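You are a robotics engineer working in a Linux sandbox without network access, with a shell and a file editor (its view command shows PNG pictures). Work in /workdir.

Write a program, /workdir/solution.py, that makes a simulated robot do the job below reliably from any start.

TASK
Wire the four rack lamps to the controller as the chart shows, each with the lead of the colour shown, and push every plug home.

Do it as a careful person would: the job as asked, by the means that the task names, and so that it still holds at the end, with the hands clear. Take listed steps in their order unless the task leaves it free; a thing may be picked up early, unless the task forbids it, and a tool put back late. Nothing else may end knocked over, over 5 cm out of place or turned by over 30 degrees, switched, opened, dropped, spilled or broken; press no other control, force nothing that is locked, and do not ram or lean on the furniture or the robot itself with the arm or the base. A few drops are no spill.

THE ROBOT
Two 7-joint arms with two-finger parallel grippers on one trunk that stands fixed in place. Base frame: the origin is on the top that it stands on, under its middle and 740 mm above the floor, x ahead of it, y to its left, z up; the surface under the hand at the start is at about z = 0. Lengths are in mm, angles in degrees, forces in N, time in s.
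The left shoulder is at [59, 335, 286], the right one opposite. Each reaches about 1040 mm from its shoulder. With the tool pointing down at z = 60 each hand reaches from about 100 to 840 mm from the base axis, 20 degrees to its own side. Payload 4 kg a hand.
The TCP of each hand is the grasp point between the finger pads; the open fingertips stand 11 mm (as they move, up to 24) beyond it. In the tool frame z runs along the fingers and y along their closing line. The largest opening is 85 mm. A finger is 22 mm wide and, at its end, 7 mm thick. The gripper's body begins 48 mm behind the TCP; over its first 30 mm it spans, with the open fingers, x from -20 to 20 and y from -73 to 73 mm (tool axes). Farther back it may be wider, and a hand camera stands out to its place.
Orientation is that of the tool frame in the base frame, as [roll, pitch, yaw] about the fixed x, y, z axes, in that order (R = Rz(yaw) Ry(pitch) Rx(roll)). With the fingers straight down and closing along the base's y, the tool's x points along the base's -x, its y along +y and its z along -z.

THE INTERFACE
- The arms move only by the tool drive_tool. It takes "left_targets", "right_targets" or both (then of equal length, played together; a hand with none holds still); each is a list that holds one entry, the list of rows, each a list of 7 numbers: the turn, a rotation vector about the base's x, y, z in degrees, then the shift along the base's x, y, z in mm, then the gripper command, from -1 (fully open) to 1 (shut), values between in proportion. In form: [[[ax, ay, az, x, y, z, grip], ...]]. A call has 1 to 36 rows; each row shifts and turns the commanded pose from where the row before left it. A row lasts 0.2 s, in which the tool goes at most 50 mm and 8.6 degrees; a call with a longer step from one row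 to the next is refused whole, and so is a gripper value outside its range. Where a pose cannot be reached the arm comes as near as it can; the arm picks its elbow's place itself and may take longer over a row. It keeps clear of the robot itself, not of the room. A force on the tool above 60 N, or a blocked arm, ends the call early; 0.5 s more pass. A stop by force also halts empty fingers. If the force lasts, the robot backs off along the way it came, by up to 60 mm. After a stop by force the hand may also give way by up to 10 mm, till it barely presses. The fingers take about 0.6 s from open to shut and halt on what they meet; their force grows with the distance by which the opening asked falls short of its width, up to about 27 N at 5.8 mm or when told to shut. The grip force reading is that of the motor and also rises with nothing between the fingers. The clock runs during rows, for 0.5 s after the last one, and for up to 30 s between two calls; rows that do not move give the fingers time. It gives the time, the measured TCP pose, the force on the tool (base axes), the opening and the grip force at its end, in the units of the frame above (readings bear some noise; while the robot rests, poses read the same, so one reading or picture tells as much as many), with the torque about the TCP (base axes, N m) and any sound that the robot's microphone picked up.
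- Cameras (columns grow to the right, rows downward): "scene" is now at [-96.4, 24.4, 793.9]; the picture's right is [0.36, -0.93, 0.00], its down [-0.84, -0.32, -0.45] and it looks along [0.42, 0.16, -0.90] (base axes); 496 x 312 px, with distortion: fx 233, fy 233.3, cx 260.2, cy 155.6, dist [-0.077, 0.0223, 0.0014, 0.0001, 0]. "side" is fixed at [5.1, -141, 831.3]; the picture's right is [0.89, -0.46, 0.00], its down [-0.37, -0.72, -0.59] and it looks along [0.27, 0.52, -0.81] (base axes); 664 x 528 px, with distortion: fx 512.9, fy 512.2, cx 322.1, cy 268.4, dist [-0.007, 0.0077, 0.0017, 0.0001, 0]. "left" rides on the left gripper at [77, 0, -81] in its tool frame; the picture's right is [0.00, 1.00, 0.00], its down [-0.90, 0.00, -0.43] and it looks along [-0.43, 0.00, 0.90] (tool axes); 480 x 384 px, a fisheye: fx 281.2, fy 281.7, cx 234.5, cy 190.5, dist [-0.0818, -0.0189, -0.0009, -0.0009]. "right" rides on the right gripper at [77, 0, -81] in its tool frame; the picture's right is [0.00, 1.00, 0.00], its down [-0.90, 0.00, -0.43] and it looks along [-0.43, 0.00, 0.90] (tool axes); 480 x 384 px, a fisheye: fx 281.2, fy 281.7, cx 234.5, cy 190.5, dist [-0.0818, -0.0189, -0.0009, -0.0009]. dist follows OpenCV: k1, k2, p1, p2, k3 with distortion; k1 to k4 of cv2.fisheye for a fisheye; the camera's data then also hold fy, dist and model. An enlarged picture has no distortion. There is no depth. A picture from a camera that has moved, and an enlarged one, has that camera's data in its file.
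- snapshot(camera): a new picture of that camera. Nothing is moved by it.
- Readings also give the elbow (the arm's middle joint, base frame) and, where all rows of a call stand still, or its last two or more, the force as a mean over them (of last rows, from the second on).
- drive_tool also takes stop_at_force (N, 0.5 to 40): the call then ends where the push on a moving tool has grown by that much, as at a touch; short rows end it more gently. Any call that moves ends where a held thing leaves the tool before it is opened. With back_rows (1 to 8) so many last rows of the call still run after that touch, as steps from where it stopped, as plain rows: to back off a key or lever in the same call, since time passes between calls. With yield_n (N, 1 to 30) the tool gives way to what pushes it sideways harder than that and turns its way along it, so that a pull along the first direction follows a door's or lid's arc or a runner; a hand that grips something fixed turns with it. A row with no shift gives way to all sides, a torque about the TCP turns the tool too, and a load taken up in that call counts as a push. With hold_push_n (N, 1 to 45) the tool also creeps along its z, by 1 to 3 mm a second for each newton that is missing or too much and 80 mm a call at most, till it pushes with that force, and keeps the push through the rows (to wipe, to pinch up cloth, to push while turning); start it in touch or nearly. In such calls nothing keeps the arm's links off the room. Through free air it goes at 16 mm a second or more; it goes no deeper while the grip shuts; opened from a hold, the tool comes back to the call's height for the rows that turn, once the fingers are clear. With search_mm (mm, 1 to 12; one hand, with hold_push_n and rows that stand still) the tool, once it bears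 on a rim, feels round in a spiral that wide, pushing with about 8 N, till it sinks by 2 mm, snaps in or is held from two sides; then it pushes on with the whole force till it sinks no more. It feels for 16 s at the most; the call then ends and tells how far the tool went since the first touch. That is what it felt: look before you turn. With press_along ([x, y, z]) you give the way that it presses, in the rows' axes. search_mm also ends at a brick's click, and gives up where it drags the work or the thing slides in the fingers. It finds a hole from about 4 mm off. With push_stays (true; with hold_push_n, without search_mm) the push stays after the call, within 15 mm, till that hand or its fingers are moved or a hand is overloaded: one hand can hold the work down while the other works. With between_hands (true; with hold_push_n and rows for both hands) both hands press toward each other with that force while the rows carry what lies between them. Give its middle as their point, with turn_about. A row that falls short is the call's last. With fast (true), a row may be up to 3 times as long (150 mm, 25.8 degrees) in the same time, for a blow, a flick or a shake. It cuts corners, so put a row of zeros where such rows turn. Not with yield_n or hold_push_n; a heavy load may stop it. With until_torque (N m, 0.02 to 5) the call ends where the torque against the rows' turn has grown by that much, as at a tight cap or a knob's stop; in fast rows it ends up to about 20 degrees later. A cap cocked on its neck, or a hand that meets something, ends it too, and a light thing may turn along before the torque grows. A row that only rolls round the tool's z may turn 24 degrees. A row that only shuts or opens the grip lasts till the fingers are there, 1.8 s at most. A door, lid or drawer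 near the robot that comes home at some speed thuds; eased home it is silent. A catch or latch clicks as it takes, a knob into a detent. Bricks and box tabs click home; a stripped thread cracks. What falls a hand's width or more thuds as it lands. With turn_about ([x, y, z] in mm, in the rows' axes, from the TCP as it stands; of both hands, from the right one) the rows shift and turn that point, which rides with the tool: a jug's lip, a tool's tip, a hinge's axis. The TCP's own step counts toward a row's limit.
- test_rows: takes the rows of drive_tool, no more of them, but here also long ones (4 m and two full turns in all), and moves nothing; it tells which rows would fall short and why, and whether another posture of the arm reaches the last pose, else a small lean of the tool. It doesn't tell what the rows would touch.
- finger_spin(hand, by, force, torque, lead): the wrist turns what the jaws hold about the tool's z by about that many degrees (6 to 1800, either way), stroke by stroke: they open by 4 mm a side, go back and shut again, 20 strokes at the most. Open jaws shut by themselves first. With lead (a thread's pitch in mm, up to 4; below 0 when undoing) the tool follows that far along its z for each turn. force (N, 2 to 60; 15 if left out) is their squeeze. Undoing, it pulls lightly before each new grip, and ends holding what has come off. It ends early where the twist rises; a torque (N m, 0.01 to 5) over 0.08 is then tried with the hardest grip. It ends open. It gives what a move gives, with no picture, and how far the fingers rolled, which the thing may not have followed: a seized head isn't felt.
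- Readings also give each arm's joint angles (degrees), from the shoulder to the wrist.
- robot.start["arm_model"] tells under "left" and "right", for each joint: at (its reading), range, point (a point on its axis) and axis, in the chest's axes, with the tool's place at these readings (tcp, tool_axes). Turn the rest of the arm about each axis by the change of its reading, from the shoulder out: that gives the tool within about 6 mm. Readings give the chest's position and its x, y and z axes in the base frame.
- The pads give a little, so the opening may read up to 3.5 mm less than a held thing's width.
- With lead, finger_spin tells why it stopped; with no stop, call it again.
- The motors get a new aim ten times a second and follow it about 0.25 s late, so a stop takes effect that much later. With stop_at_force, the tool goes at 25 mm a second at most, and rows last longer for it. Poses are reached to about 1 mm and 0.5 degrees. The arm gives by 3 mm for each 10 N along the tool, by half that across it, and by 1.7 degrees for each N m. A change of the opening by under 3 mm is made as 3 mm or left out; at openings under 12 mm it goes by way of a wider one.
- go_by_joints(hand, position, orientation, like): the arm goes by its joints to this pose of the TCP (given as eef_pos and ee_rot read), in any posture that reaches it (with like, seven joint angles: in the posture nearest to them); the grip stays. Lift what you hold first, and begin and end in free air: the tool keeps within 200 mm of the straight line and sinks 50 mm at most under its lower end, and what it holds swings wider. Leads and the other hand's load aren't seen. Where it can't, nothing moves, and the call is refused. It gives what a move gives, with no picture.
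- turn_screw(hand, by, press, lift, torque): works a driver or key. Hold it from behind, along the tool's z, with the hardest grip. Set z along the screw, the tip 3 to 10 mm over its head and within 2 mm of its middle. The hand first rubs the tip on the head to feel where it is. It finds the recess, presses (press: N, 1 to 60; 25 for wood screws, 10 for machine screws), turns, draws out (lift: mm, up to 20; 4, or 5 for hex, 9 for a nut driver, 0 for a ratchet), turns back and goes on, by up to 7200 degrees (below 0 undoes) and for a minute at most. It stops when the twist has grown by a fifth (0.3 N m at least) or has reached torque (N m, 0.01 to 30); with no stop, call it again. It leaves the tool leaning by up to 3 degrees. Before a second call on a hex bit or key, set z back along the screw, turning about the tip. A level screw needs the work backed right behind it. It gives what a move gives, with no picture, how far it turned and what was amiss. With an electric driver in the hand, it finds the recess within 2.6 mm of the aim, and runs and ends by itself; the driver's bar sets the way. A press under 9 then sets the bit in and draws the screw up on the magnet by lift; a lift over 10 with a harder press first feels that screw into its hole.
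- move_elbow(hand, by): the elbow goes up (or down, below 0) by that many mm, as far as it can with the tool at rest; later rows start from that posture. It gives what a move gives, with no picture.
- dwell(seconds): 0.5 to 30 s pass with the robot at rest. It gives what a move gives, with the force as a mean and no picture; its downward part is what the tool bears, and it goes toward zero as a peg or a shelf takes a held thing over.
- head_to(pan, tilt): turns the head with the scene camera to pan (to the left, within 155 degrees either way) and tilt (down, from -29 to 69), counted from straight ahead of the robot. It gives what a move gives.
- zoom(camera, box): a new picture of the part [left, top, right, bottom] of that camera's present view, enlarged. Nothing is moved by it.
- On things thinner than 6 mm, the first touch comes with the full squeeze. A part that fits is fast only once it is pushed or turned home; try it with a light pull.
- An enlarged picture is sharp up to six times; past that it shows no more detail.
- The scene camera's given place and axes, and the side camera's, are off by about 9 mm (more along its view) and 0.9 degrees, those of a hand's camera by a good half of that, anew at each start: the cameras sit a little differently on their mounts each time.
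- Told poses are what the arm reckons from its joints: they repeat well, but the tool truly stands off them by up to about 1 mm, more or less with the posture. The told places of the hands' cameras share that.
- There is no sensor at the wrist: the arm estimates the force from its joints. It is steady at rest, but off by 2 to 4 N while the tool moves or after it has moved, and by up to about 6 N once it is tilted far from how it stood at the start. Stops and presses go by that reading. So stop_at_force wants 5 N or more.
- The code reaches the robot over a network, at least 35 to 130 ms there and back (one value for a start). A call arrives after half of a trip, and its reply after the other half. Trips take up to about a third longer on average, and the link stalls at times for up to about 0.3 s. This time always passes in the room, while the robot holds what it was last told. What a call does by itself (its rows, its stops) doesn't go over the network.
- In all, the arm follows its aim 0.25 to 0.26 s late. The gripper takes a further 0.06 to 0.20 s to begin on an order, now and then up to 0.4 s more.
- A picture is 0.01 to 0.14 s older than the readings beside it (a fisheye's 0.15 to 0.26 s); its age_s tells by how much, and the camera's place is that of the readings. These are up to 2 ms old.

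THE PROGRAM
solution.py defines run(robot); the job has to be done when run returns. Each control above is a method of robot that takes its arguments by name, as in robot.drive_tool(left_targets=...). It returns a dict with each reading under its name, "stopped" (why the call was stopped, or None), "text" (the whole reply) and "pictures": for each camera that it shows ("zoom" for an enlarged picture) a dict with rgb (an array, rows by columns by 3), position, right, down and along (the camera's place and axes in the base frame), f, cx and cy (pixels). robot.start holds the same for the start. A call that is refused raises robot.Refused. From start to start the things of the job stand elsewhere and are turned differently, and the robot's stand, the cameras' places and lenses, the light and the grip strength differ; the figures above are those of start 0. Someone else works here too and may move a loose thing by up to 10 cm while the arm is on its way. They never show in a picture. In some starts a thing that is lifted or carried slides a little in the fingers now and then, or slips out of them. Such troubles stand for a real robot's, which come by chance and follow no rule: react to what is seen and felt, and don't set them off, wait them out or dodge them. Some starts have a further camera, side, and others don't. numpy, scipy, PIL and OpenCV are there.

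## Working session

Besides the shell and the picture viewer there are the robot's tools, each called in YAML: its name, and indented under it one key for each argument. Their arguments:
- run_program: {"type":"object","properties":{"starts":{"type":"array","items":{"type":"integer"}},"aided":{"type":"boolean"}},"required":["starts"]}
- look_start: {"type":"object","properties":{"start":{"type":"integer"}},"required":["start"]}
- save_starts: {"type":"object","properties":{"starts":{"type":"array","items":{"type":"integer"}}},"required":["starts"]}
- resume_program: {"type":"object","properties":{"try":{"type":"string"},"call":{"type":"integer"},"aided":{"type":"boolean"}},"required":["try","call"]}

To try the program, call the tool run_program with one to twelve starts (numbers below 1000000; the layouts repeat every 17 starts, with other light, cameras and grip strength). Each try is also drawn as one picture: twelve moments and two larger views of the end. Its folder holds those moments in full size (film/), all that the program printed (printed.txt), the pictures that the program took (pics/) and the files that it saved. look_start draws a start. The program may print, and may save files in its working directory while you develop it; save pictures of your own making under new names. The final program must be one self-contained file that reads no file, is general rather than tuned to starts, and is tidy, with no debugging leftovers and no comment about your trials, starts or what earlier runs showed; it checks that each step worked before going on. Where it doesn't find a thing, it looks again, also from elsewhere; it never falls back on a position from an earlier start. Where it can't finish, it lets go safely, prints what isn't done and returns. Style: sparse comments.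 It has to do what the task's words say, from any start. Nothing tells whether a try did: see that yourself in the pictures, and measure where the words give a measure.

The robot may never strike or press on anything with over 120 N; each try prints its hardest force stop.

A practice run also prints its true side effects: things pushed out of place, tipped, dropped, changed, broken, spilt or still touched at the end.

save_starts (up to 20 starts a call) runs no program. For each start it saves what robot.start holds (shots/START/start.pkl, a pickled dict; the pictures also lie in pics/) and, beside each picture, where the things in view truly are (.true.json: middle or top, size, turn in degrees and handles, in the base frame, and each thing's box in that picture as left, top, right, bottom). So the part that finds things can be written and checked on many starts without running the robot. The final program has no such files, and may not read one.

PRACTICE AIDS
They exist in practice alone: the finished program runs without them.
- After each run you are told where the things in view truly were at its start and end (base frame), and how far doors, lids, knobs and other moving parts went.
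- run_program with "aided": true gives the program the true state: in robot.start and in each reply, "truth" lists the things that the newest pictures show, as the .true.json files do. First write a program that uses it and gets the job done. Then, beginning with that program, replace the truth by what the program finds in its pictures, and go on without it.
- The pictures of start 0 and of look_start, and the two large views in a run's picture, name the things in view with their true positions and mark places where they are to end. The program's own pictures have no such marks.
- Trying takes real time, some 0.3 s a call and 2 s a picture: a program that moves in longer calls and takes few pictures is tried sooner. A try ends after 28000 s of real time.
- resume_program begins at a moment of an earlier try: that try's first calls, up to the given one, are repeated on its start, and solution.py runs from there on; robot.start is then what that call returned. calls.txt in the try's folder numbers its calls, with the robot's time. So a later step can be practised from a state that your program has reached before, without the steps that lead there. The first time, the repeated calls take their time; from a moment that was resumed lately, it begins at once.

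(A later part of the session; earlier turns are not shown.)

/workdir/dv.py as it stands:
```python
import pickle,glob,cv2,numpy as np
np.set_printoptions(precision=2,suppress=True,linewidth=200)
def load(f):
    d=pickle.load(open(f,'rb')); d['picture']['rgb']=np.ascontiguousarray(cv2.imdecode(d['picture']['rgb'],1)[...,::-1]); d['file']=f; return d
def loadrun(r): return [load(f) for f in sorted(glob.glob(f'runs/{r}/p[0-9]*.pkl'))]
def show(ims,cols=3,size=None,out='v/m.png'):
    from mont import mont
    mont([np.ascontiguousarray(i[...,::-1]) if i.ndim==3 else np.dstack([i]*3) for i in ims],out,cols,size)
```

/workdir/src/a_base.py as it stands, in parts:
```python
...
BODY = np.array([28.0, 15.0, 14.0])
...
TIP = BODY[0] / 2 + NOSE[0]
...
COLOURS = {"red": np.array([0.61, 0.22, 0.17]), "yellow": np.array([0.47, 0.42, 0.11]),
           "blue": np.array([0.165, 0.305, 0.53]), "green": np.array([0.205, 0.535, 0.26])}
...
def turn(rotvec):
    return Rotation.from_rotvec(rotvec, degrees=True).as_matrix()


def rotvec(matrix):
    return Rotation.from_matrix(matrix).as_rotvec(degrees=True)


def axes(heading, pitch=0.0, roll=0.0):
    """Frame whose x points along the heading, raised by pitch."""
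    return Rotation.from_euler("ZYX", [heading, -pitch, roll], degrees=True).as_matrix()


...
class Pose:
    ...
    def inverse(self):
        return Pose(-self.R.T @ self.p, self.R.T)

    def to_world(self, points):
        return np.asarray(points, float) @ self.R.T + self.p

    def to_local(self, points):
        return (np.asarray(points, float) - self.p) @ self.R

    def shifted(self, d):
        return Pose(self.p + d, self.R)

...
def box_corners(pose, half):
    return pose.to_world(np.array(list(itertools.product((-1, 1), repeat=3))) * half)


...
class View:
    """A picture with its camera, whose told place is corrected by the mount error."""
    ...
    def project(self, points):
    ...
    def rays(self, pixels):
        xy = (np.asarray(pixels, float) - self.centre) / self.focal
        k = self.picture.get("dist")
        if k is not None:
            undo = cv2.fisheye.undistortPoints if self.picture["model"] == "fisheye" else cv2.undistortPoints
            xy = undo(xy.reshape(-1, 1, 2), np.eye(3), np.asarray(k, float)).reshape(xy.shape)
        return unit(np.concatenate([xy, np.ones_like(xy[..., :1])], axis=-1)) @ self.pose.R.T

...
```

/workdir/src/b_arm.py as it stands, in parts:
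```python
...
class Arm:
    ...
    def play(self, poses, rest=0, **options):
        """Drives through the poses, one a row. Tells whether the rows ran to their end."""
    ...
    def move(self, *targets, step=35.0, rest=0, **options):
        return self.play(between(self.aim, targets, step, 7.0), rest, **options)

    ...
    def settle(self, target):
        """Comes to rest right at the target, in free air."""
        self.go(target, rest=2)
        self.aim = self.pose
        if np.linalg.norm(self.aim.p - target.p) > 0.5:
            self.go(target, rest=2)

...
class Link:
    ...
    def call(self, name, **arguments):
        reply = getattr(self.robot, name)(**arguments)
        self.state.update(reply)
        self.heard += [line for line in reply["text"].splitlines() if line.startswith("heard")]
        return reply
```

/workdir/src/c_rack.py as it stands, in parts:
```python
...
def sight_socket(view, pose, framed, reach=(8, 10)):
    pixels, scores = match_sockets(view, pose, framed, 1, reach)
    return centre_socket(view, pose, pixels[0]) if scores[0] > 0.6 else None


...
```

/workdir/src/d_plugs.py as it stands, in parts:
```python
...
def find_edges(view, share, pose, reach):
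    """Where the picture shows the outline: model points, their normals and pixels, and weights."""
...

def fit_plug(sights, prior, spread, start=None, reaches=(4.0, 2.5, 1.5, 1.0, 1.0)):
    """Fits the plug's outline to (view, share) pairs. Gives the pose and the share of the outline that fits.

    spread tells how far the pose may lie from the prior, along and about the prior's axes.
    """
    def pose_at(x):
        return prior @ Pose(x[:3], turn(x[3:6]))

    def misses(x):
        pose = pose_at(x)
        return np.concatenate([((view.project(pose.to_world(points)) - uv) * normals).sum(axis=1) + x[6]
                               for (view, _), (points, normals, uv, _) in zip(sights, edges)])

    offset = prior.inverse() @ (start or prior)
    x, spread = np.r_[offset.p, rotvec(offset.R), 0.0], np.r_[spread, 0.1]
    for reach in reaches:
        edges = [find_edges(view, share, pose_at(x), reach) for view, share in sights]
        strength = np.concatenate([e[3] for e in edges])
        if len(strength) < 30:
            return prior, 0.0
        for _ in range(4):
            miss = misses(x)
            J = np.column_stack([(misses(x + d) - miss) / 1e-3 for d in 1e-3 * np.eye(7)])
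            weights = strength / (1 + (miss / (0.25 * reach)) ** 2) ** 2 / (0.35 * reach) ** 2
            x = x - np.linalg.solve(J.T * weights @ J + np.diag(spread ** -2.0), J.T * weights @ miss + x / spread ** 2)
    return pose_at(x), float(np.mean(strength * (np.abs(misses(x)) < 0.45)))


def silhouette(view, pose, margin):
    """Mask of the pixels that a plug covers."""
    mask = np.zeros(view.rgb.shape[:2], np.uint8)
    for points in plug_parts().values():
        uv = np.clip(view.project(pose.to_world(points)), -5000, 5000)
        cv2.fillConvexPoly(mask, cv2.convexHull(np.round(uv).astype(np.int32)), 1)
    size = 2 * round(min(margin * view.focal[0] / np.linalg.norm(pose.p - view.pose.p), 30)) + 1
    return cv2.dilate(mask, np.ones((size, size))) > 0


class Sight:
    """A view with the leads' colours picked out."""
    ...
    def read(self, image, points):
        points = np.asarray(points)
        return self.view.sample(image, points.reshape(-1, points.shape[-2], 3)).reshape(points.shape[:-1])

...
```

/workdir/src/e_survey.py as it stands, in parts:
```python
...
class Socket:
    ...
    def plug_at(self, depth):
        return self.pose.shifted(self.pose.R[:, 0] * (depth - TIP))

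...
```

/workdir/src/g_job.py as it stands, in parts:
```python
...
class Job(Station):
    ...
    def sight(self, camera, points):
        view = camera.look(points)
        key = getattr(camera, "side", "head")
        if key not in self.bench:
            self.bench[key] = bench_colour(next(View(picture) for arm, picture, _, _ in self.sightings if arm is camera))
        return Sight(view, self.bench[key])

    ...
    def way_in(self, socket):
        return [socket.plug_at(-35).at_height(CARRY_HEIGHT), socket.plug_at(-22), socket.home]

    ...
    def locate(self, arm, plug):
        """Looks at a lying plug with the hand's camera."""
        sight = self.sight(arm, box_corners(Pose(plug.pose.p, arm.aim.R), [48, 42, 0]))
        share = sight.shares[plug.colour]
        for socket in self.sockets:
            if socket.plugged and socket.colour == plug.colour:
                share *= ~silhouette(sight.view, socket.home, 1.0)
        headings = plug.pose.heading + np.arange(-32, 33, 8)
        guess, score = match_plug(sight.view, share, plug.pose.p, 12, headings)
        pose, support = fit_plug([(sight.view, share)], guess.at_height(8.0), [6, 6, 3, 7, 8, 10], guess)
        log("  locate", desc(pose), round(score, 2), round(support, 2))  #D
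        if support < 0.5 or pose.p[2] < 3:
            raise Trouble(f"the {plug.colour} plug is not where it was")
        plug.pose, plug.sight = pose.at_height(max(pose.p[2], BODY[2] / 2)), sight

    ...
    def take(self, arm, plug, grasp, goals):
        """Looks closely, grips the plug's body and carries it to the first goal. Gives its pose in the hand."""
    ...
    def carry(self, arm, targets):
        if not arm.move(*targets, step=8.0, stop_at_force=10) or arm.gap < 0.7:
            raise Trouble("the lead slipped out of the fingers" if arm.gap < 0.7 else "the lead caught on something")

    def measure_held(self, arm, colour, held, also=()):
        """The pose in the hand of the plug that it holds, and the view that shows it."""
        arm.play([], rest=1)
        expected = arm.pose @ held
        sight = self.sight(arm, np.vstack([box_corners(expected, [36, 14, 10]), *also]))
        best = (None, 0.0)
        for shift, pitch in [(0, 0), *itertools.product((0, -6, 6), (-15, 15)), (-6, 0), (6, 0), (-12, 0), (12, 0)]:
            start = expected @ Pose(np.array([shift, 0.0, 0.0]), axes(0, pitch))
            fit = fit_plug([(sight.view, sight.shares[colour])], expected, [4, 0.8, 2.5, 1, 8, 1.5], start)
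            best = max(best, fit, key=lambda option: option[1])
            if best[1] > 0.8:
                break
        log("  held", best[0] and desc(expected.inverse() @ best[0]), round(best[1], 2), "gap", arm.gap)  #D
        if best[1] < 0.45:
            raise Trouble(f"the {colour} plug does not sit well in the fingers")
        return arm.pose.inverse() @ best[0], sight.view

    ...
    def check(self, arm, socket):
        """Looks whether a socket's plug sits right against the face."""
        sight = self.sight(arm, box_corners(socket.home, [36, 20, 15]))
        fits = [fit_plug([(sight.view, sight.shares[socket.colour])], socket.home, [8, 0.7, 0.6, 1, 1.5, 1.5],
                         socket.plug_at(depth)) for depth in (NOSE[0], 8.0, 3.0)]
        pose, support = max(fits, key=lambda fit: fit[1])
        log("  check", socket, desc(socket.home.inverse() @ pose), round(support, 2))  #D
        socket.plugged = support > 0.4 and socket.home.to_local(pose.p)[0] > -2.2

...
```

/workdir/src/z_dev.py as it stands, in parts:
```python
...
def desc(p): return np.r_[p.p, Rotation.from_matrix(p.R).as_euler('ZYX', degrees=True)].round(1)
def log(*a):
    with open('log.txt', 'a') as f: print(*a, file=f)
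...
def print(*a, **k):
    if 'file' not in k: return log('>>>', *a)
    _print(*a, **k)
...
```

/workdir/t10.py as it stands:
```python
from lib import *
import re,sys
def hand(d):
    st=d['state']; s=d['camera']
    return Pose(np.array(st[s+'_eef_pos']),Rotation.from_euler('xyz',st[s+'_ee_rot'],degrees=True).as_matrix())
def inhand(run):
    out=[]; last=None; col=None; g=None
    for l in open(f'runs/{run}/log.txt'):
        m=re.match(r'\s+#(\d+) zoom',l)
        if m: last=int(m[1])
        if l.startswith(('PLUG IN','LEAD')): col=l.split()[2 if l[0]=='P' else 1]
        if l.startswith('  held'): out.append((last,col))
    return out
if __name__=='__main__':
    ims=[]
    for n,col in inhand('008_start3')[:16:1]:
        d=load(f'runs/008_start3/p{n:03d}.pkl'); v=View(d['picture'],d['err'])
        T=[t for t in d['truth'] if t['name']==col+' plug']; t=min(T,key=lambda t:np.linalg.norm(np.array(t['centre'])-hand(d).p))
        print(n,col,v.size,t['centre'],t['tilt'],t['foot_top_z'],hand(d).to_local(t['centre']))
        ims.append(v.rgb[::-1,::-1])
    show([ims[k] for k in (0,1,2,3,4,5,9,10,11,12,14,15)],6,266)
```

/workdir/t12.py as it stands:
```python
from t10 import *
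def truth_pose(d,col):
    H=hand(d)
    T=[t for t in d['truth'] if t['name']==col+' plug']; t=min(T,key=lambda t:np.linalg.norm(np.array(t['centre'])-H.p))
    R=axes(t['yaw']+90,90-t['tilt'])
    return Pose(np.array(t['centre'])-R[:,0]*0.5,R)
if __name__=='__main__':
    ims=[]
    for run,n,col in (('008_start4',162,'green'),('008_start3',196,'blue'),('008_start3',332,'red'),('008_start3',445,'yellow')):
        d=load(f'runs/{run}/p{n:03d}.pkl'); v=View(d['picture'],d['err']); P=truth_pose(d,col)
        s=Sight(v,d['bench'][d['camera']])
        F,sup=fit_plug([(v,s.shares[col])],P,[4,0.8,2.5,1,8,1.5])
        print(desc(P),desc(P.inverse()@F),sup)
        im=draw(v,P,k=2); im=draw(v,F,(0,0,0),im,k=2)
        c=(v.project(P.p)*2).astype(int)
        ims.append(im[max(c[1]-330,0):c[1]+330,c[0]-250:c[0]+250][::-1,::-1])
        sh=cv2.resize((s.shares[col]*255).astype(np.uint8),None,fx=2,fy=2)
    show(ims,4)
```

View /workdir/v/m.png

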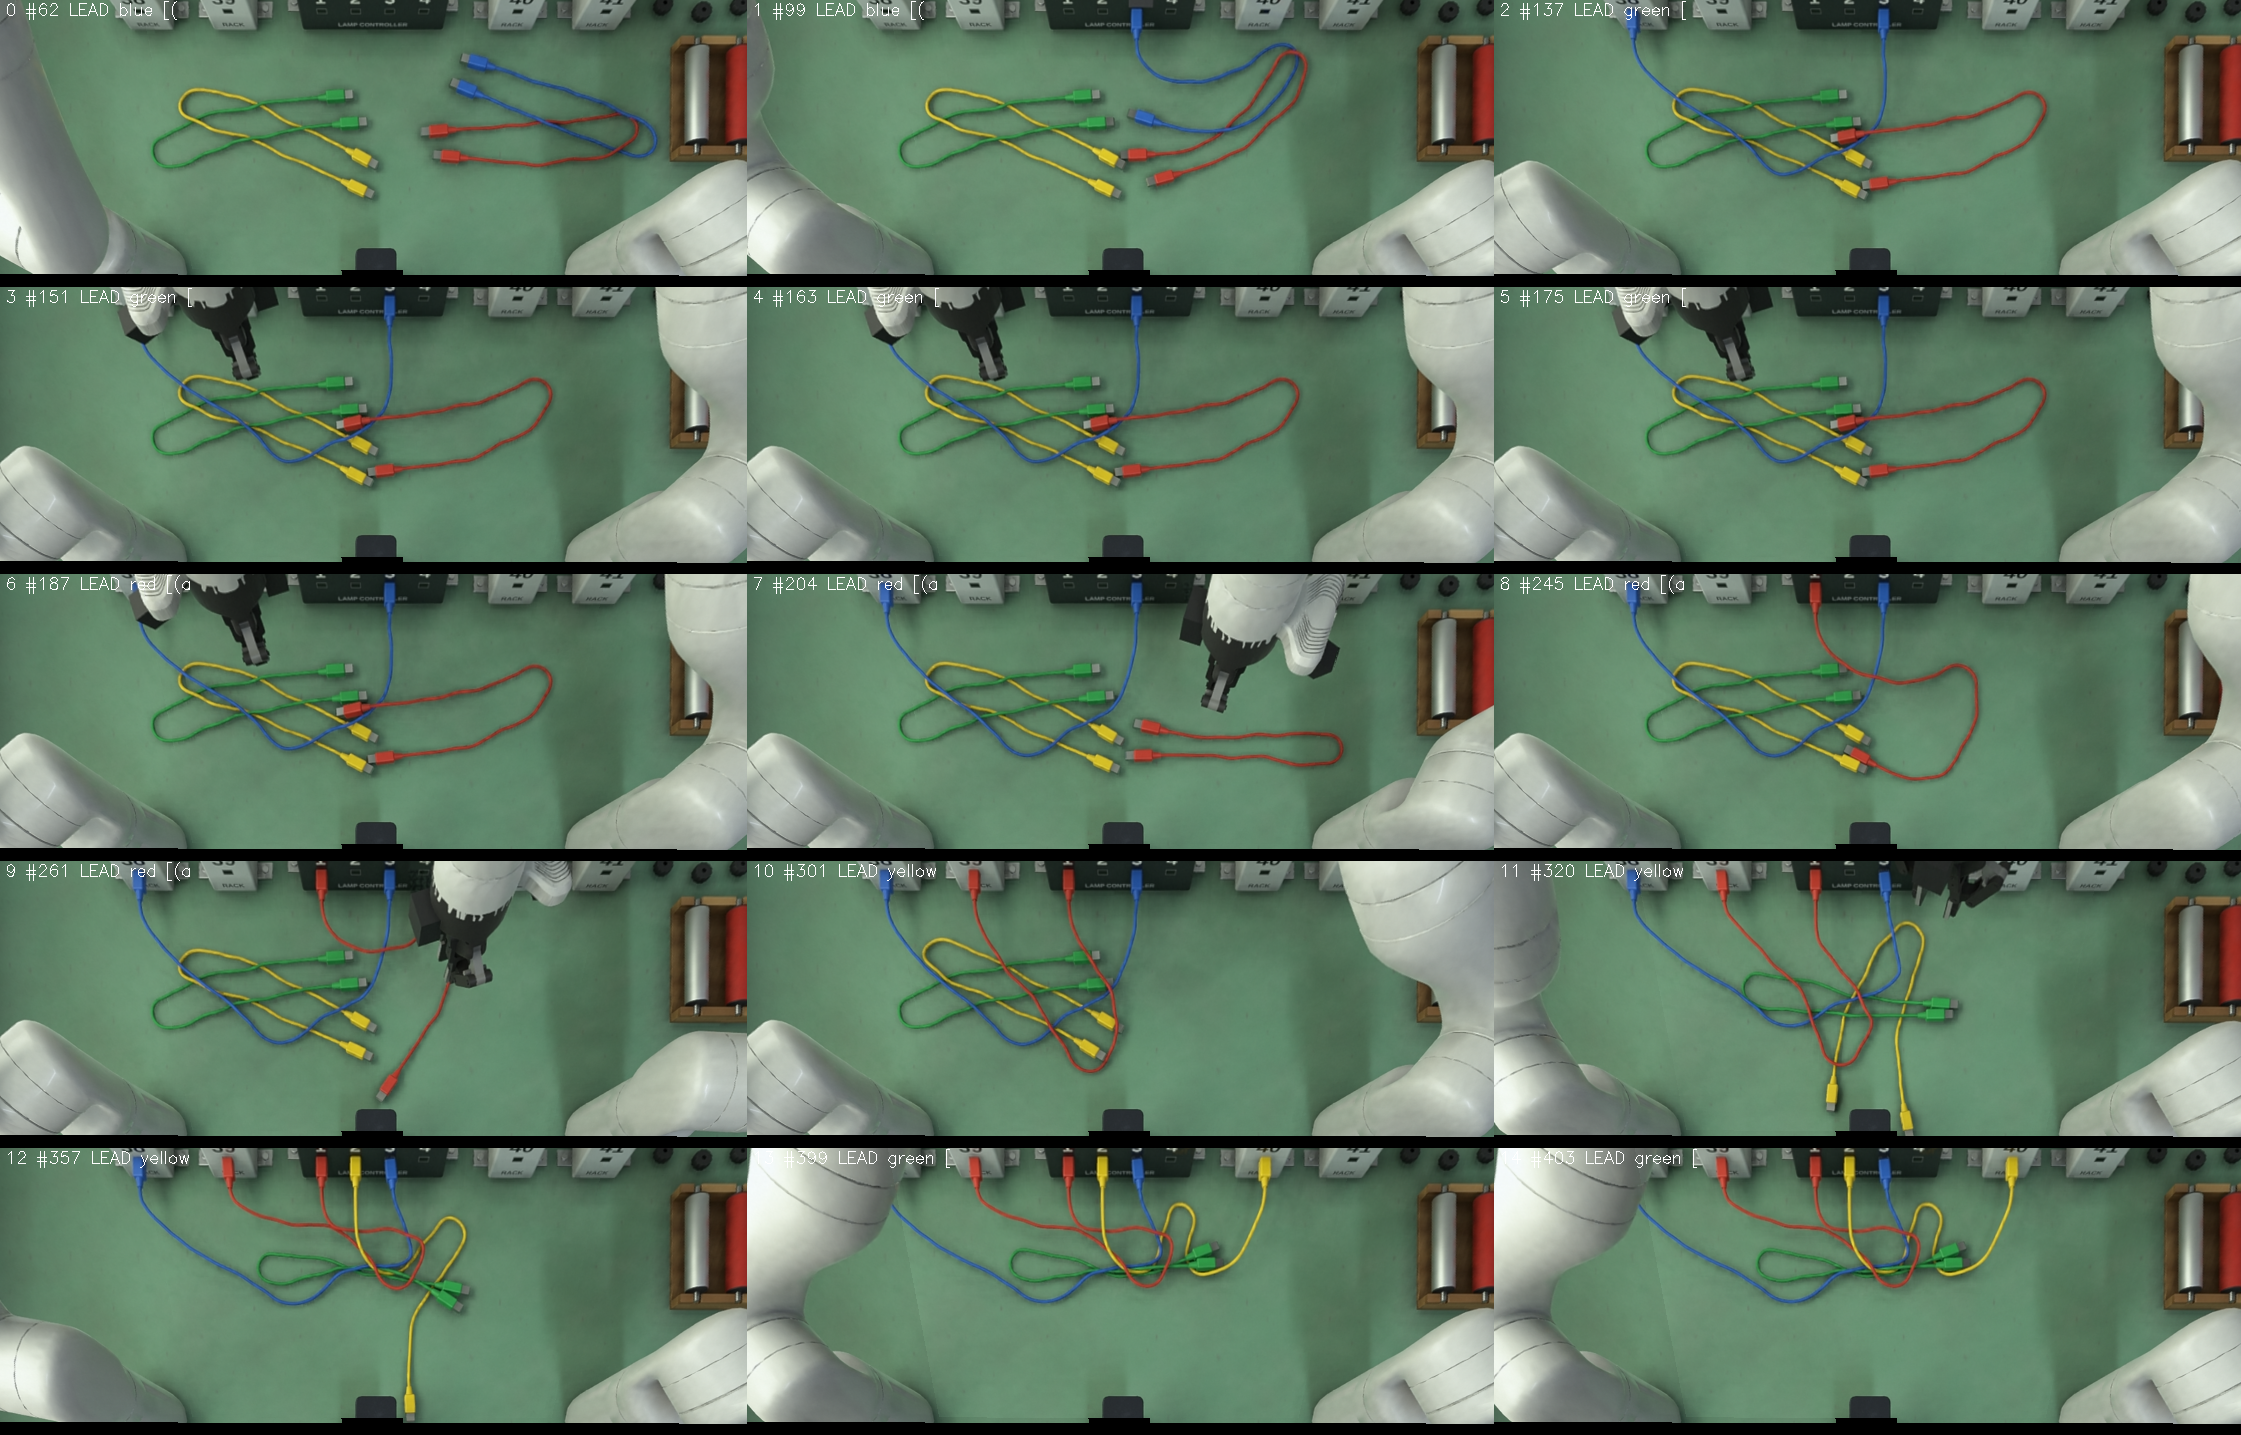

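```bash
cd /workdir && grep -n -B9 -A3 "#410 zoom" runs/008_start3/log.txt | cut -c1-190; python - <<'EOF'
from dv import *
import glob,collections
for run in ('008_start3','008_start4','008_start8','008_start12'):
    seen=collections.OrderedDict()
    for f in sorted(glob.glob(f'runs/{run}/p[0-9]*.pkl')):
        d=pickle.load(open(f,'rb'))
        if d['camera']!='scene': continue
        for t in d['truth'] or []:
            if 'plug' in t['name'] and t['centre'][2]<30 and t['foot_top_z']!=[0,14]:
                seen.setdefault((t['name'],tuple(t['foot_top_z']),t['tilt']),(f[-8:],t['centre']))
    for k,v in seen.items(): print(run,k,v)
EOF
cat x4.py | head -70; ls shots | head -30
```

```text
594-      #402 dr r t=590 [301.5, 122.9, 96.4] [-180, 0, -104] F [0.5, -0.5, -0.5] g 15.2 q [37, 48, -44, 89, -142, -58, -16] 
595-      #403 dr r t=591 [301.5, 122.9, 96.3] [-180, 0, -104] F [0.1, -0.4, -1.0] g 15.2 q [37, 48, -44, 89, -142, -58, -16] 
596-      #404 zoom right (480, 480) 804
597-  held [ 0.3 -0.1 -1.4  0.5 -1.4 -0. ] 0.8 gap 15.2
598-      #405 dr r t=603 [353.7, -150.5, 96.2] [180, 0, 180] F [-0.6, 0.0, 0.1] g 15.2 q [11, 27, -28, 122, -158, -35, -54] 
599-      #406 dr r t=605 [364.4, -149.5, 65.7] [-180, 5, 179] F [-1.1, -1.2, 0.7] g 15.2 q [19, 30, -19, 126, -150, -25, -63] 
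600-      #407 dr r t=606 [376.7, -150.3, 65.8] [-180, 5, 179] F [-0.8, -0.7, 0.2] g 15.2 q [17, 30, -20, 124, -150, -26, -62] 
601-      #408 dr r t=607 [377.4, -149.4, 65.9] [180, 5, 180] F [-0.8, -1.1, 0.6] g 15.2 q [16, 30, -20, 124, -150, -26, -61] 
602-      #409 dr r t=608 [377.5, -149.4, 65.9] [180, 5, 180] F [-0.9, -1.1, 0.4] g 15.2 q [16, 30, -20, 124, -150, -26, -61] 
603:      #410 zoom right (480, 480) 759
604-  held [  7.1  -0.2   2.5  -0.5 -13.1  -0.3] 0.73 gap 15.2
605-      #411 dr r t=610 [375.4, -149.7, 66.4] [179, -8, -180] F [0.0, -1.7, 0.0] g 15.2 q [5, 38, -31, 113, -160, -42, -47] 
606-      #412 dr r t=611 [374.9, -149.6, 66.6] [180, -9, -180] F [0.0, -1.3, 0.2] g 15.2 q [4, 39, -33, 112, -158, -44, -49] 
008_start3 ('yellow plug', (-2.0, 19.0), 83) ('p172.pkl', [141.0, -21.0, 9.0])
008_start3 ('yellow plug', (-1.0, 18.0), 84) ('p205.pkl', [139.0, -26.0, 8.0])
008_start3 ('red plug', (-2.0, 20.0), 81) ('p274.pkl', [278.0, 122.0, 9.0])
008_start3 ('yellow plug', (0.0, 15.0), 89) ('p348.pkl', [105.0, 165.0, 7.0])
008_start3 ('yellow plug', (-3.0, 26.0), 73) ('p389.pkl', [301.0, 124.0, 11.0])
008_start3 ('yellow plug', (-2.0, 27.0), 79) ('p423.pkl', [336.0, -153.0, 12.0])
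008_start4 ('green plug', (0.0, 18.0), 93) ('p141.pkl', [336.0, 29.0, 9.0])
008_start4 ('blue plug', (0.0, 15.0), 89) ('p205.pkl', [248.0, -83.0, 7.0])
008_start4 ('yellow plug', (-1.0, 16.0), 87) ('p223.pkl', [249.0, 213.0, 8.0])
008_start8 ('green plug', (0.0, 15.0), 89) ('p058.pkl', [280.0, 39.0, 7.0])
008_start8 ('red plug', (-3.0, 25.0), 75) ('p137.pkl', [259.0, 34.0, 11.0])
008_start8 ('red plug', (-3.0, 26.0), 75) ('p151.pkl', [259.0, 34.0, 11.0])
008_start8 ('green plug', (-1.0, 17.0), 86) ('p357.pkl', [237.0, -105.0, 8.0])
008_start8 ('green plug', (0.0, 15.0), 88) ('p357.pkl', [255.0, -113.0, 7.0])
008_start8 ('green plug', (-1.0, 16.0), 87) ('p399.pkl', [290.0, -123.0, 8.0])
008_start8 ('green plug', (0.0, 16.0), 88) ('p399.pkl', [308.0, -117.0, 8.0])
008_start12 ('yellow plug', (-1.0, 17.0), 94) ('p052.pkl', [207.0, 96.0, 8.0])
008_start12 ('blue plug', (3.0, 26.0), 84) ('p072.pkl', [325.0, -57.0, 15.0])
008_start12 ('blue plug', (3.0, 26.0), 85) ('p142.pkl', [325.0, -57.0, 14.0])
008_start12 ('yellow plug', (0.0, 15.0), 91) ('p180.pkl', [243.0, 166.0, 7.0])
008_start12 ('blue plug', (0.0, 15.0), 88) ('p199.pkl', [302.0, -116.0, 7.0])
def run(robot):
    x=X(robot)
    x.go('left',[420,330,320],ori(0,0))
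    h='right'
    for g in (0.2,0.62):
        x.go(h,[300,-20,32],ori(0,0),g=g,tail=2)
        x.go(h,[300,-20,15],ori(0,0),step=1,stop_at_force=5)
    x.go(h,[300,-20,80],ori(0,0),g=0.2)
    hd=86;T=8;L=20.5
    u=np.array([np.cos(np.radians(hd)),np.sin(np.radians(hd)),0])
    P=np.array([348,-56,7.])-2*u
    R=ori(hd,T)
    x.go(h,P-L*R[:,2]+[0,0,40],R,tail=2)
    x.go(h,P-L*R[:,2],R,step=10,tail=2)
    x.grip(h,1)
    x.zoom('g0',h,[165,165,305,305])
    x.go(h,P-L*R[:,2]+[0,0,45],R)
    R=ori(0,T)
    S=np.array([420.2,-19.2,44])
    def tcp(d,dy=0,dz=0): return S+[d-28.5,dy,dz]-L*R[:,2]
    x.go(h,tcp(-30),R,tail=2)
    x.go(h,tcp(-12),R,tail=2)
    x.zoom('g1',h,[165,165,305,305])
    for dy,dz in [(0,4),(0,-4),(4,0),(0,2.5),(0,-2.5),(2.5,0),(-2.5,0),(0,1.3),(0,-1.3),(1.3,0),(0,0)]:
        print('--- offset',dy,dz,tcp(0,dy,dz))
        x.go(h,tcp(-4,dy,dz),R,tail=2)
        x.go(h,tcp(16,dy,dz),R,step=1.5,stop_at_force=7)
        x.zoom('i%.1f_%.1f'%(dy,dz),h,[165,165,305,305])
        x.go(h,tcp(-4,dy,dz),R,step=2,stop_at_force=12)
    x.go(h,tcp(-4),R,tail=2)
    for i in range(22): x.rows(h,[[0,0,0,1,0,0],[0]*6,[0]*6])
    x.zoom('g2',h,[165,165,305,305])
    for i in range(14): x.rows(h,[[0,0,0,-1,0,0],[0]*6,[0]*6])
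    x.zoom('g3',h,[165,165,305,305])
0
1
10
11
12
13
14
15
16
2
3
4
5
6
7
8
9
```

```bash
cd /workdir && cat > t14.py <<'EOF'
from t12 import *
import pickle
def fit2(sights, prior, spread, start=None, reaches=(4.0, 2.5, 1.5, 1.0, 1.0), side=1.0, side0=0.0, g=0.1):
    def pose_at(x): return prior @ Pose(x[:3], turn(x[3:6]))
    def misses(x):
        pose = pose_at(x)
        return np.concatenate([((view.project(pose.to_world(points)) - uv) * normals).sum(axis=1) + x[6] + (x[7]+side0)*((np.abs(points[:,1])>6.9)&(points[:,0]>-14.1))
                               for (view, _), (points, normals, uv, _) in zip(sights, edges)])
    offset = prior.inverse() @ (start or prior)
    x, spread = np.r_[offset.p, rotvec(offset.R), 0.0,0.0], np.r_[spread, g, side]
    for reach in reaches:
        edges = [find_edges(view, share, pose_at(x), reach) for view, share in sights]
        strength = np.concatenate([e[3] for e in edges])
        for _ in range(4):
            miss = misses(x)
            J = np.column_stack([(misses(x + d) - miss) / 1e-3 for d in 1e-3 * np.eye(8)])
            weights = strength / (1 + (miss / (0.25 * reach)) ** 2) ** 2 / (0.35 * reach) ** 2
            x = x - np.linalg.solve(J.T * weights @ J + np.diag(spread ** -2.0), J.T * weights @ miss + x / spread ** 2)
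    return pose_at(x), float(np.mean(strength * (np.abs(misses(x)) < 0.45))), x[6:]
def data():
    D=[]
    for run in ('008_start3','008_start4','008_start8','008_start12'):
      for n,col in inhand(run):
        d=load(f'runs/{run}/p{n:03d}.pkl'); v=View(d['picture'],d['err']); P=truth_pose(d,col)
        D.append((run,n,col,v,Sight(v,d['bench'][d['camera']]),P,hand(d)))
    return D
if __name__=='__main__':
    D=data()
    for kw,sp in (({'side':0.001},[4,0.8,2.5,1,8,1.5]),({},[4,0.8,2.5,1,8,1.5]),({},[6,0.8,6,1,20,1.5]),({'g':0.01},[6,0.8,6,1,20,1.5]),({'g':0.3},[6,0.8,6,1,20,1.5])):
        E=[]
        for run,n,col,v,s,P,H in D:
            F,sup,g=fit2([(v,s.shares[col])],P,sp,**kw)
            E.append(np.r_[desc(P.inverse()@F),P.to_local(F.to_world([TIP,0,0]))[2],g,sup])
        E=np.array(E); print(kw,sp); print(' mean',E.mean(0)); print(' std ',E.std(0))
        for col in COLOURS: print('   ',col,E[[d[2]==col for d in D]].mean(0))
EOF
python t14.py
```

```text
{'side': 0.001} [4, 0.8, 2.5, 1, 8, 1.5]
 mean [ 1.36 -0.12 -1.83  0.19  3.32 -0.15 -3.37 -0.04 -0.    0.89]
 std  [1.74 0.54 1.01 0.39 8.72 0.38 4.44 0.03 0.   0.11]
    red [ 2.04 -0.55 -2.39  0.33  2.66  0.02 -3.63 -0.07 -0.    0.95]
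    yellow [ 0.13  0.04 -1.02  0.25  1.97 -0.22 -1.92 -0.01 -0.    0.78]
    blue [ 1.76 -0.26 -1.74  0.11  2.71 -0.1  -3.   -0.04 -0.    0.91]
    green [ 1.85  0.27 -2.39  0.06  6.31 -0.29 -5.32 -0.05 -0.    0.95]
{} [4, 0.8, 2.5, 1, 8, 1.5]
 mean [ 1.03 -0.11 -1.14  0.12  4.61 -0.15 -3.29 -0.03 -0.05  0.87]
 std  [0.91 0.5  0.84 0.5  7.15 0.36 3.92 0.02 0.2  0.14]
    red [ 1.44 -0.54 -1.58  0.18  4.46 -0.03 -3.67 -0.05 -0.11  0.93]
    yellow [ 0.29  0.02 -0.65  0.2   2.73 -0.17 -1.92 -0.    0.1   0.74]
    blue [ 1.52 -0.22 -1.17  0.11  3.22 -0.15 -2.68 -0.03 -0.05  0.9 ]
    green [ 1.07  0.25 -1.28 -0.03  8.54 -0.24 -5.25 -0.02 -0.16  0.95]
{} [6, 0.8, 6, 1, 20, 1.5]
 mean [ 1.21 -0.15 -1.47  0.08  4.99 -0.12 -3.79 -0.01 -0.03  0.89]
 std  [1.22 0.51 1.   0.47 8.98 0.37 4.64 0.01 0.21 0.11]
    red [ 1.94 -0.56 -2.14  0.2   4.64 -0.01 -4.3  -0.03 -0.09  0.95]
    yellow [ 0.14 -0.04 -0.6   0.12  3.34 -0.15 -2.15  0.    0.12  0.78]
    blue [ 1.76 -0.28 -1.81  0.03  4.04 -0.06 -3.69 -0.01 -0.05  0.93]
    green [ 1.3   0.25 -1.55 -0.03  8.39 -0.25 -5.45 -0.01 -0.15  0.94]
{'g': 0.01} [6, 0.8, 6, 1, 20, 1.5]
 mean [ 1.28 -0.14 -1.57  0.1   4.98 -0.11 -3.88 -0.   -0.04  0.89]
 std  [1.24 0.52 1.1  0.44 8.96 0.38 4.69 0.   0.19 0.11]
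    red [ 2.07 -0.56 -2.33  0.18  4.87 -0.01 -4.59 -0.   -0.1   0.95]
    yellow [ 0.13 -0.01 -0.6   0.18  3.19 -0.13 -2.08  0.    0.1   0.77]
    blue [ 1.85 -0.28 -1.95  0.02  3.98 -0.05 -3.8  -0.   -0.05  0.93]
    green [ 1.37  0.25 -1.66 -0.03  8.36 -0.25 -5.54 -0.   -0.16  0.94]
{'g': 0.3} [6, 0.8, 6, 1, 20, 1.5]
 mean [ 1.04 -0.13 -1.21  0.11  4.83 -0.12 -3.45 -0.04 -0.02  0.89]
 std  [1.06 0.51 0.82 0.45 9.04 0.37 4.57 0.06 0.19 0.11]
    red [ 1.48 -0.53 -1.5   0.23  4.2  -0.01 -3.46 -0.1  -0.06  0.94]
    yellow [ 0.38 -0.01 -0.83  0.18  2.95 -0.14 -2.2   0.02  0.11  0.77]
    blue [ 1.44 -0.27 -1.4   0.02  4.22 -0.07 -3.36 -0.05 -0.04  0.93]
    green [ 1.05  0.25 -1.22 -0.03  8.46 -0.26 -5.15 -0.04 -0.14  0.95]
```

```bash
cd /workdir && sed -i "s/90-t\['tilt'\]/t['tilt']-90/" t12.py && python t14.py
```

```text
{'side': 0.001} [4, 0.8, 2.5, 1, 8, 1.5]
 mean [ 1.67 -0.11 -1.62  0.18 -2.48 -0.19 -0.45 -0.04 -0.    0.91]
 std  [1.08 0.54 0.68 0.36 1.86 0.39 0.63 0.03 0.   0.08]
    red [ 2.24 -0.54 -2.05  0.32 -3.79 -0.02 -0.26 -0.07 -0.    0.96]
    yellow [ 0.86  0.05 -1.04  0.22 -1.4  -0.29 -0.39 -0.02 -0.    0.82]
    blue [ 1.83 -0.27 -1.63  0.07 -2.51 -0.11 -0.45 -0.04 -0.    0.93]
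    green [ 1.99  0.29 -1.91  0.09 -2.51 -0.3  -0.73 -0.05 -0.    0.95]
{} [4, 0.8, 2.5, 1, 8, 1.5]
 mean [ 0.96 -0.07 -0.74  0.16 -0.83 -0.19 -0.35 -0.02 -0.09  0.91]
 std  [0.81 0.59 0.58 0.49 1.55 0.38 1.12 0.02 0.17 0.07]
    red [ 1.46 -0.53 -1.12  0.1  -0.92 -0.08 -0.68 -0.04 -0.14  0.94]
    yellow [ 0.31  0.18 -0.26  0.53 -1.51 -0.3   0.45  0.    0.04  0.84]
    blue [ 1.3  -0.26 -0.93 -0.06 -0.54 -0.12 -0.68 -0.03 -0.1   0.93]
    green [ 0.96  0.26 -0.8  -0.03 -0.16 -0.24 -0.72 -0.02 -0.18  0.95]
{} [6, 0.8, 6, 1, 20, 1.5]
 mean [ 1.33 -0.08 -0.87  0.19 -2.3  -0.19  0.2  -0.01 -0.08  0.91]
 std  [1.14 0.59 2.02 0.5  4.4  0.39 3.9  0.02 0.12 0.07]
    red [ 2.04 -0.55 -1.77  0.16 -1.97 -0.06 -0.85 -0.03 -0.1   0.95]
    yellow [ 0.31  0.18  0.68  0.55 -4.36 -0.32  2.7   0.01 -0.01  0.85]
    blue [ 1.79 -0.28 -1.48 -0.01 -1.39 -0.08 -0.83 -0.01 -0.07  0.93]
    green [ 1.47  0.25 -1.33 -0.03 -0.9  -0.26 -0.9  -0.01 -0.16  0.95]
{'g': 0.01} [6, 0.8, 6, 1, 20, 1.5]
 mean [ 1.44 -0.09 -0.97  0.2  -2.36 -0.18  0.14 -0.   -0.08  0.91]
 std  [1.18 0.6  2.19 0.51 4.34 0.4  4.04 0.   0.13 0.07]
    red [ 2.27 -0.56 -2.04  0.17 -2.12 -0.05 -1.04 -0.   -0.11  0.95]
    yellow [ 0.28  0.18  0.79  0.55 -4.31 -0.32  2.79  0.   -0.01  0.85]
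    blue [ 1.96 -0.28 -1.67 -0.   -1.55 -0.07 -0.94 -0.   -0.07  0.93]
    green [ 1.57  0.25 -1.42 -0.03 -0.95 -0.25 -0.98 -0.   -0.16  0.94]
{'g': 0.3} [6, 0.8, 6, 1, 20, 1.5]
 mean [ 1.11 -0.07 -0.61  0.21 -2.53 -0.19  0.56 -0.03 -0.08  0.91]
 std  [1.02 0.59 1.86 0.53 5.29 0.39 4.13 0.07 0.11 0.07]
    red [ 1.55 -0.53 -1.24  0.19 -2.11 -0.06 -0.24 -0.09 -0.07  0.94]
    yellow [ 0.43  0.18  0.61  0.58 -5.17 -0.32  2.99  0.05 -0.04  0.85]
    blue [ 1.48 -0.26 -1.15  0.   -1.3  -0.09 -0.53 -0.05 -0.05  0.93]
    green [ 1.16  0.25 -1.03 -0.03 -0.82 -0.25 -0.64 -0.04 -0.16  0.94]
```

```bash
cd /workdir && python - <<'EOF'
import re,pickle,numpy as np
for run in ('008_start3','008_start4','008_start8','008_start12'):
    L=open(f'runs/{run}/log.txt').read().split('\n')
    cur=None
    for i,l in enumerate(L):
        if l.startswith('PLUG IN'): cur=l.split('[')[0][8:].replace(' from the left','')
        if l.startswith('  held'): held=l[7:50]
        if l.startswith('  mouth'):
            P=[];F=[]
            for j in range(i+1,len(L)):
                if L[j].startswith('    push'):
                    a=L[j].split(); P.append(f'{float(a[2]):.0f}:{float(a[3]):.0f}'+('*' if 'snap' in L[j] else ''))
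                    F.append(re.search(r'F (\[.*?\])',L[j-1])[1])
                elif not L[j].startswith('      #'): break
            if P: print(run[4:],cur,' '.join(P),F[-2] if len(F)>1 else '',L[j][:60] if 'check' in L[j] else '')
EOF
```

```text
start3 green port 4 right  3:1 5:4 8:4 9:8 9:12 10:14 14:13* [-13.7, -2.5, 3.5]   check port 4 from the left [ 1.5  0.8  0.3 -0.1 -0.4 -0.5]
start3 green lamp 4 right  3:0 6:2 6:5 8:9 9:11 10:16 10:23 10:25 11:28 17:23* [-27.6, 0.3, 6.7]   check lamp 4 from the left [ 0.6 -0.2 -0.3 -0.1  0.1  0.2]
start3 blue port 3 right  3:1 4:3 6:6 8:7 8:12 8:14 9:19 9:24 9:26 15:22* [-26.7, -5.9, 7.5]   check port 3 from the left [ 1.   0.5  0.2 -0.3 -0.3 -0. ]
start3 blue lamp 1 left  4:-0 5:3 6:8 6:12 10:9 10:14 11:18 12:22 17:14* [-22.8, -3.9, 7.7]   check lamp 1 from the left [ 2.   0.7 -0.  -0.1 -0.2  0.1]
start3 red port 1 left  3:1 6:1 7:4 8:10 10:12 10:16 10:21 10:26 14:23 17:20* [-23.4, -2.6, 2.1]   check port 1 from the left [ 1.8 -0.1  0.3  0.2  0.4 -0.3]
start3 red lamp 2 left  3:1 5:3 6:6 7:11 9:13 9:17 9:22 10:26 17:18* [-27.0, -3.0, 4.8]   check lamp 2 from the left [ 0.9 -0.1 -0.1 -0.1  0.3 -0.1]
start3 yellow port 2 right  2:0 4:3 5:6 8:6 9:9 9:13 10:16 14:15* [-17.1, -3.9, 5.6]   check port 2 from the left [ 0.7  0.7  0.4 -0.2  0.2  0.1]
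start3 yellow lamp 3 right  3:-1 4:3 6:5 8:6 8:10 9:16 10:18 15:15* [-20.4, -1.4, 6.2]   check lamp 3 from the left [ 0.3  0.4  0.  -0.6 -0.2  0.2]
start4 green port 4 right  3:0 5:3 6:7 7:10 8:13 8:18 9:21 9:26 9:29 9:33 [-29.8, -4.2, 8.2]   check port 4 from the left [-5.4  0.9 -0.  -0.9  0.4 -0.2]
start4 green port 4 right  3:-0 5:2 5:7 5:10 5:15 6:20 6:22 6:27 8:26 11:29 11:34 [-29.9, -2.9, 9.5]   check port 4 from the left [-4.9  1.  -0.1 -0.8  0.2 -0.3]
start8 blue port 3 left  3:0 4:4 4:9 4:14 4:18 4:23 4:26 15:16* [-26.0, 3.2, 7.6]   check port 3 from the left [ 0.7  0.   0.4 -0.   0.   0.4]
start8 blue lamp 1 left  3:1 5:3 6:5 8:6 8:10 9:15 9:19 10:24 15:18* [-25.3, 0.2, 7.6]   check lamp 1 from the left [ 0.4  0.1 -0.1  0.   0.2 -0.2]
start8 red port 1 right  3:3 5:5 6:9 7:12 9:13 9:17 9:22 9:26 9:30 10:32 12:32 17:29* [-33.3, -8.3, 5.6]   check port 1 from the left [ 1.   0.1  0.1 -0.  -0.1  0. ]
start8 red lamp 2 right  3:2 5:4 6:7 7:9 10:10 10:14 10:18 10:22 10:26 10:29 11:32 17:26* [-33.3, -11.7, 8.5]   check lamp 2 from the left [ 1.1  0.2 -0.1  0.1  0.   0.4]
start8 yellow port 2 left  3:2 4:4 7:4 8:10 9:14 9:18 10:22 14:20* [-21.5, 4.7, 6.7]   check port 2 from the left [ 0.7  0.1  0.5 -0.1  0.3  0. ]
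start8 yellow lamp 3 left  3:1 4:4 5:7 8:8 8:12 8:16 8:19 8:22 15:16* [-22.2, 9.6, 4.8]   check lamp 3 from the left [ 0.9 -0.4  0.1 -0.1 -0.2  0. ]
start12 green port 4 left  4:-1 6:0 7:3 8:6 10:8 10:13 10:17 10:21 10:25 11:28 18:20* [-28.6, 5.7, 5.7]   check port 4 from the left [ 1.4 -0.4  0.2  0.3 -0.5 -1. ]
```

```bash
cd /workdir && python - <<'EOF'
import re
s=open('src/d_plugs.py').read()
old=s[s.index('def fit_plug'):s.index('def silhouette')]
new='''def fit_plug(view, share, prior, spread, start=None, gripped=False):
    """Fits the plug's outline to the picture. Gives the pose and the share of the outline that fits.

    spread tells how far the pose may lie from the prior, along and about the prior's axes. The last
    two unknowns are how much thinner the plug looks: all round, and where the pads cover its sides.
    """
    def pose_at(x):
        return prior @ Pose(x[:3], turn(x[3:6]))

    def misses(x):
        sides = (np.abs(points[:, 1]) > BODY[1] / 2 - 0.6) & (points[:, 0] > -BODY[0] / 2 - 0.1)
        return ((view.project(pose_at(x).to_world(points)) - uv) * normals).sum(axis=1) + x[6] + x[7] * sides

    offset = prior.inverse() @ (start or prior)
    x, spread = np.r_[offset.p, rotvec(offset.R), 0.0, 0.0], np.r_[spread, 0.1, 1.0 if gripped else 0.01]
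    for reach in (4.0, 2.5, 1.5, 1.0, 1.0):
        points, normals, uv, strength = find_edges(view, share, pose_at(x), reach)
        if len(strength) < 30:
            return prior, 0.0
        for _ in range(4):
            miss = misses(x)
            J = np.column_stack([(misses(x + d) - miss) / 1e-3 for d in 1e-3 * np.eye(8)])
            weights = strength / (1 + (miss / (0.25 * reach)) ** 2) ** 2 / (0.35 * reach) ** 2
            x = x - np.linalg.solve(J.T * weights @ J + np.diag(spread ** -2.0), J.T * weights @ miss + x / spread ** 2)
    return pose_at(x), float(np.mean(strength * (np.abs(misses(x)) < 0.45)))


'''
s=s.replace(old,new)
open('src/d_plugs.py','w').write(s)
s=open('src/g_job.py').read()
s=s.replace("fit_plug([(sight.view, share)], ","fit_plug(sight.view, share, ")
s=s.replace("fit_plug([(sight.view, sight.shares[colour])], expected, [4, 0.8, 2.5, 1, 8, 1.5], start)","fit_plug(sight.view, sight.shares[colour], expected, [1.5, 0.8, 1.0, 0.05, 2.5, 0.3], start, True)")
s=s.replace("fit_plug([(sight.view, sight.shares[socket.colour])], ","fit_plug(sight.view, sight.shares[socket.colour], ")
open('src/g_job.py','w').write(s)
EOF
cat > x6.py <<'EOF'

def _exp(self, arm, plug, grasp, socket):
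    goals = self.way_in(socket)
    planned = grasp.held
    held = self.take(arm, plug, grasp, goals)
    held0 = held
    self.carry(arm, [goals[1] @ held.inverse()])
    X = socket.pose.R[:, 0]
    def trial(method, dy, dz, dp):
        arm.settle(socket.plug_at(-10) @ held0.inverse())
        held, view = self.measure_held(arm, socket.colour, held0, [box_corners(socket.pose, [0, 16, 14])])
        mouth, pixel = socket.pose, sight_socket(view, socket.pose, socket.framed, (3, 3))
        if pixel is not None:
            ray = view.rays(pixel)
            mouth = Pose(view.pose.p + ray * ((mouth.p - view.pose.p) @ ray), mouth.R)
        m2 = mouth @ Pose(np.array([0, dy, dz]), axes(0, dp))
        hand_at = lambda depth: Pose(m2.p + X * depth, m2.R) @ Pose(np.array([-TIP, 0, 0]), np.eye(3)) @ held.inverse()
        depth = lambda: mouth.to_local((arm.pose @ held).to_world([TIP, 0, 0])).round(1)
        arm.settle(hand_at(-3))
        rest, heard, t0 = arm.force, len(self.link.heard), self.link.state['clock']
        snapped = lambda: any('snap' in s for s in self.link.heard[heard:])
        out = []
        if method in ('plain', 'admit', 'wiggle'):
            side = np.zeros(3)
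            for asked in range(3, 34, 3):
                goal = hand_at(asked).shifted(side)
                if method == 'wiggle':
                    arm.play([goal.shifted(np.array(d)) for d in ([0, 1.5, 0], [0, 0, 1.5], [0, -1.5, 0], [0, 0, -1.5], [0, 0, 0])])
                else:
                    arm.move(goal, step=2.0)
                F = arm.force - rest
                if method != 'plain':
                    side = side + 0.3 * (F - X * (F @ X))
                out.append('%.1f:%.0f,%.0f,%.0f' % (depth()[0], *F))
                if snapped() or -F[0] > 26: break
        else:
            opt = dict(hold_push_n=22, press_along=X.tolist())
            if method == 'search': opt['search_mm'] = 4
            if method == 'yield': opt['yield_n'] = 3
            r = self.link.call('drive_tool', **{arm.side + '_targets': [[[0, 0, 0, 0, 0, 0, 1.0]] * 12]}, **opt)
            out.append((depth(), (arm.force - rest).round(0), r['stopped']))
            arm.aim = arm.pose
        log('TRIAL', method, (dy, dz, dp), 'SNAP' if snapped() else 'no', '%.0fs' % (self.link.state['clock'] - t0), *out)
        if method in ('plain', 'admit', 'wiggle'):
            arm.move(hand_at(depth()[0]), step=4.0)
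        arm.move(arm.aim.shifted(-X * 28), step=4.0)
    for off in [(0, 0, 0), (0, 2, 0), (0, -2, 0), (1.5, 0, 0), (0, 0, 5), (0, 0, -5), (0, -3.2, 0)]:
        for method in METHODS:
            try:
                trial(method, *off)
            except self.link.refused as e:
                log('TRIAL', method, 'refused', e)
    raise SystemExit
METHODS = ('plain', 'admit', 'wiggle', 'hold', 'search', 'yield')
Job.plug_in = _exp
_run = run
def run(robot):
    try: _run(robot)
    except SystemExit: pass
EOF
./build.sh x6.py && cat build.sh
```

```text
1618 lines
#!/bin/bash
cd /workdir
python3 - "$1" <<'PY'
import glob,sys
parts=[open(f).read().rstrip('\n') for f in sorted(glob.glob('src/[a-w]_*.py'))]
s='\n\n\n'.join(parts)+'\n'
if sys.argv[1]=='final':
    s=''.join(l for l in s.splitlines(True) if not l.rstrip().endswith('#D'))
else:
    s+=open('src/z_dev.py').read()
    if sys.argv[1]: s+=open(sys.argv[1]).read()
open('solution.py','w').write(s); compile(s,'solution.py','exec'); print(len(s.splitlines()),'lines')
PY
```

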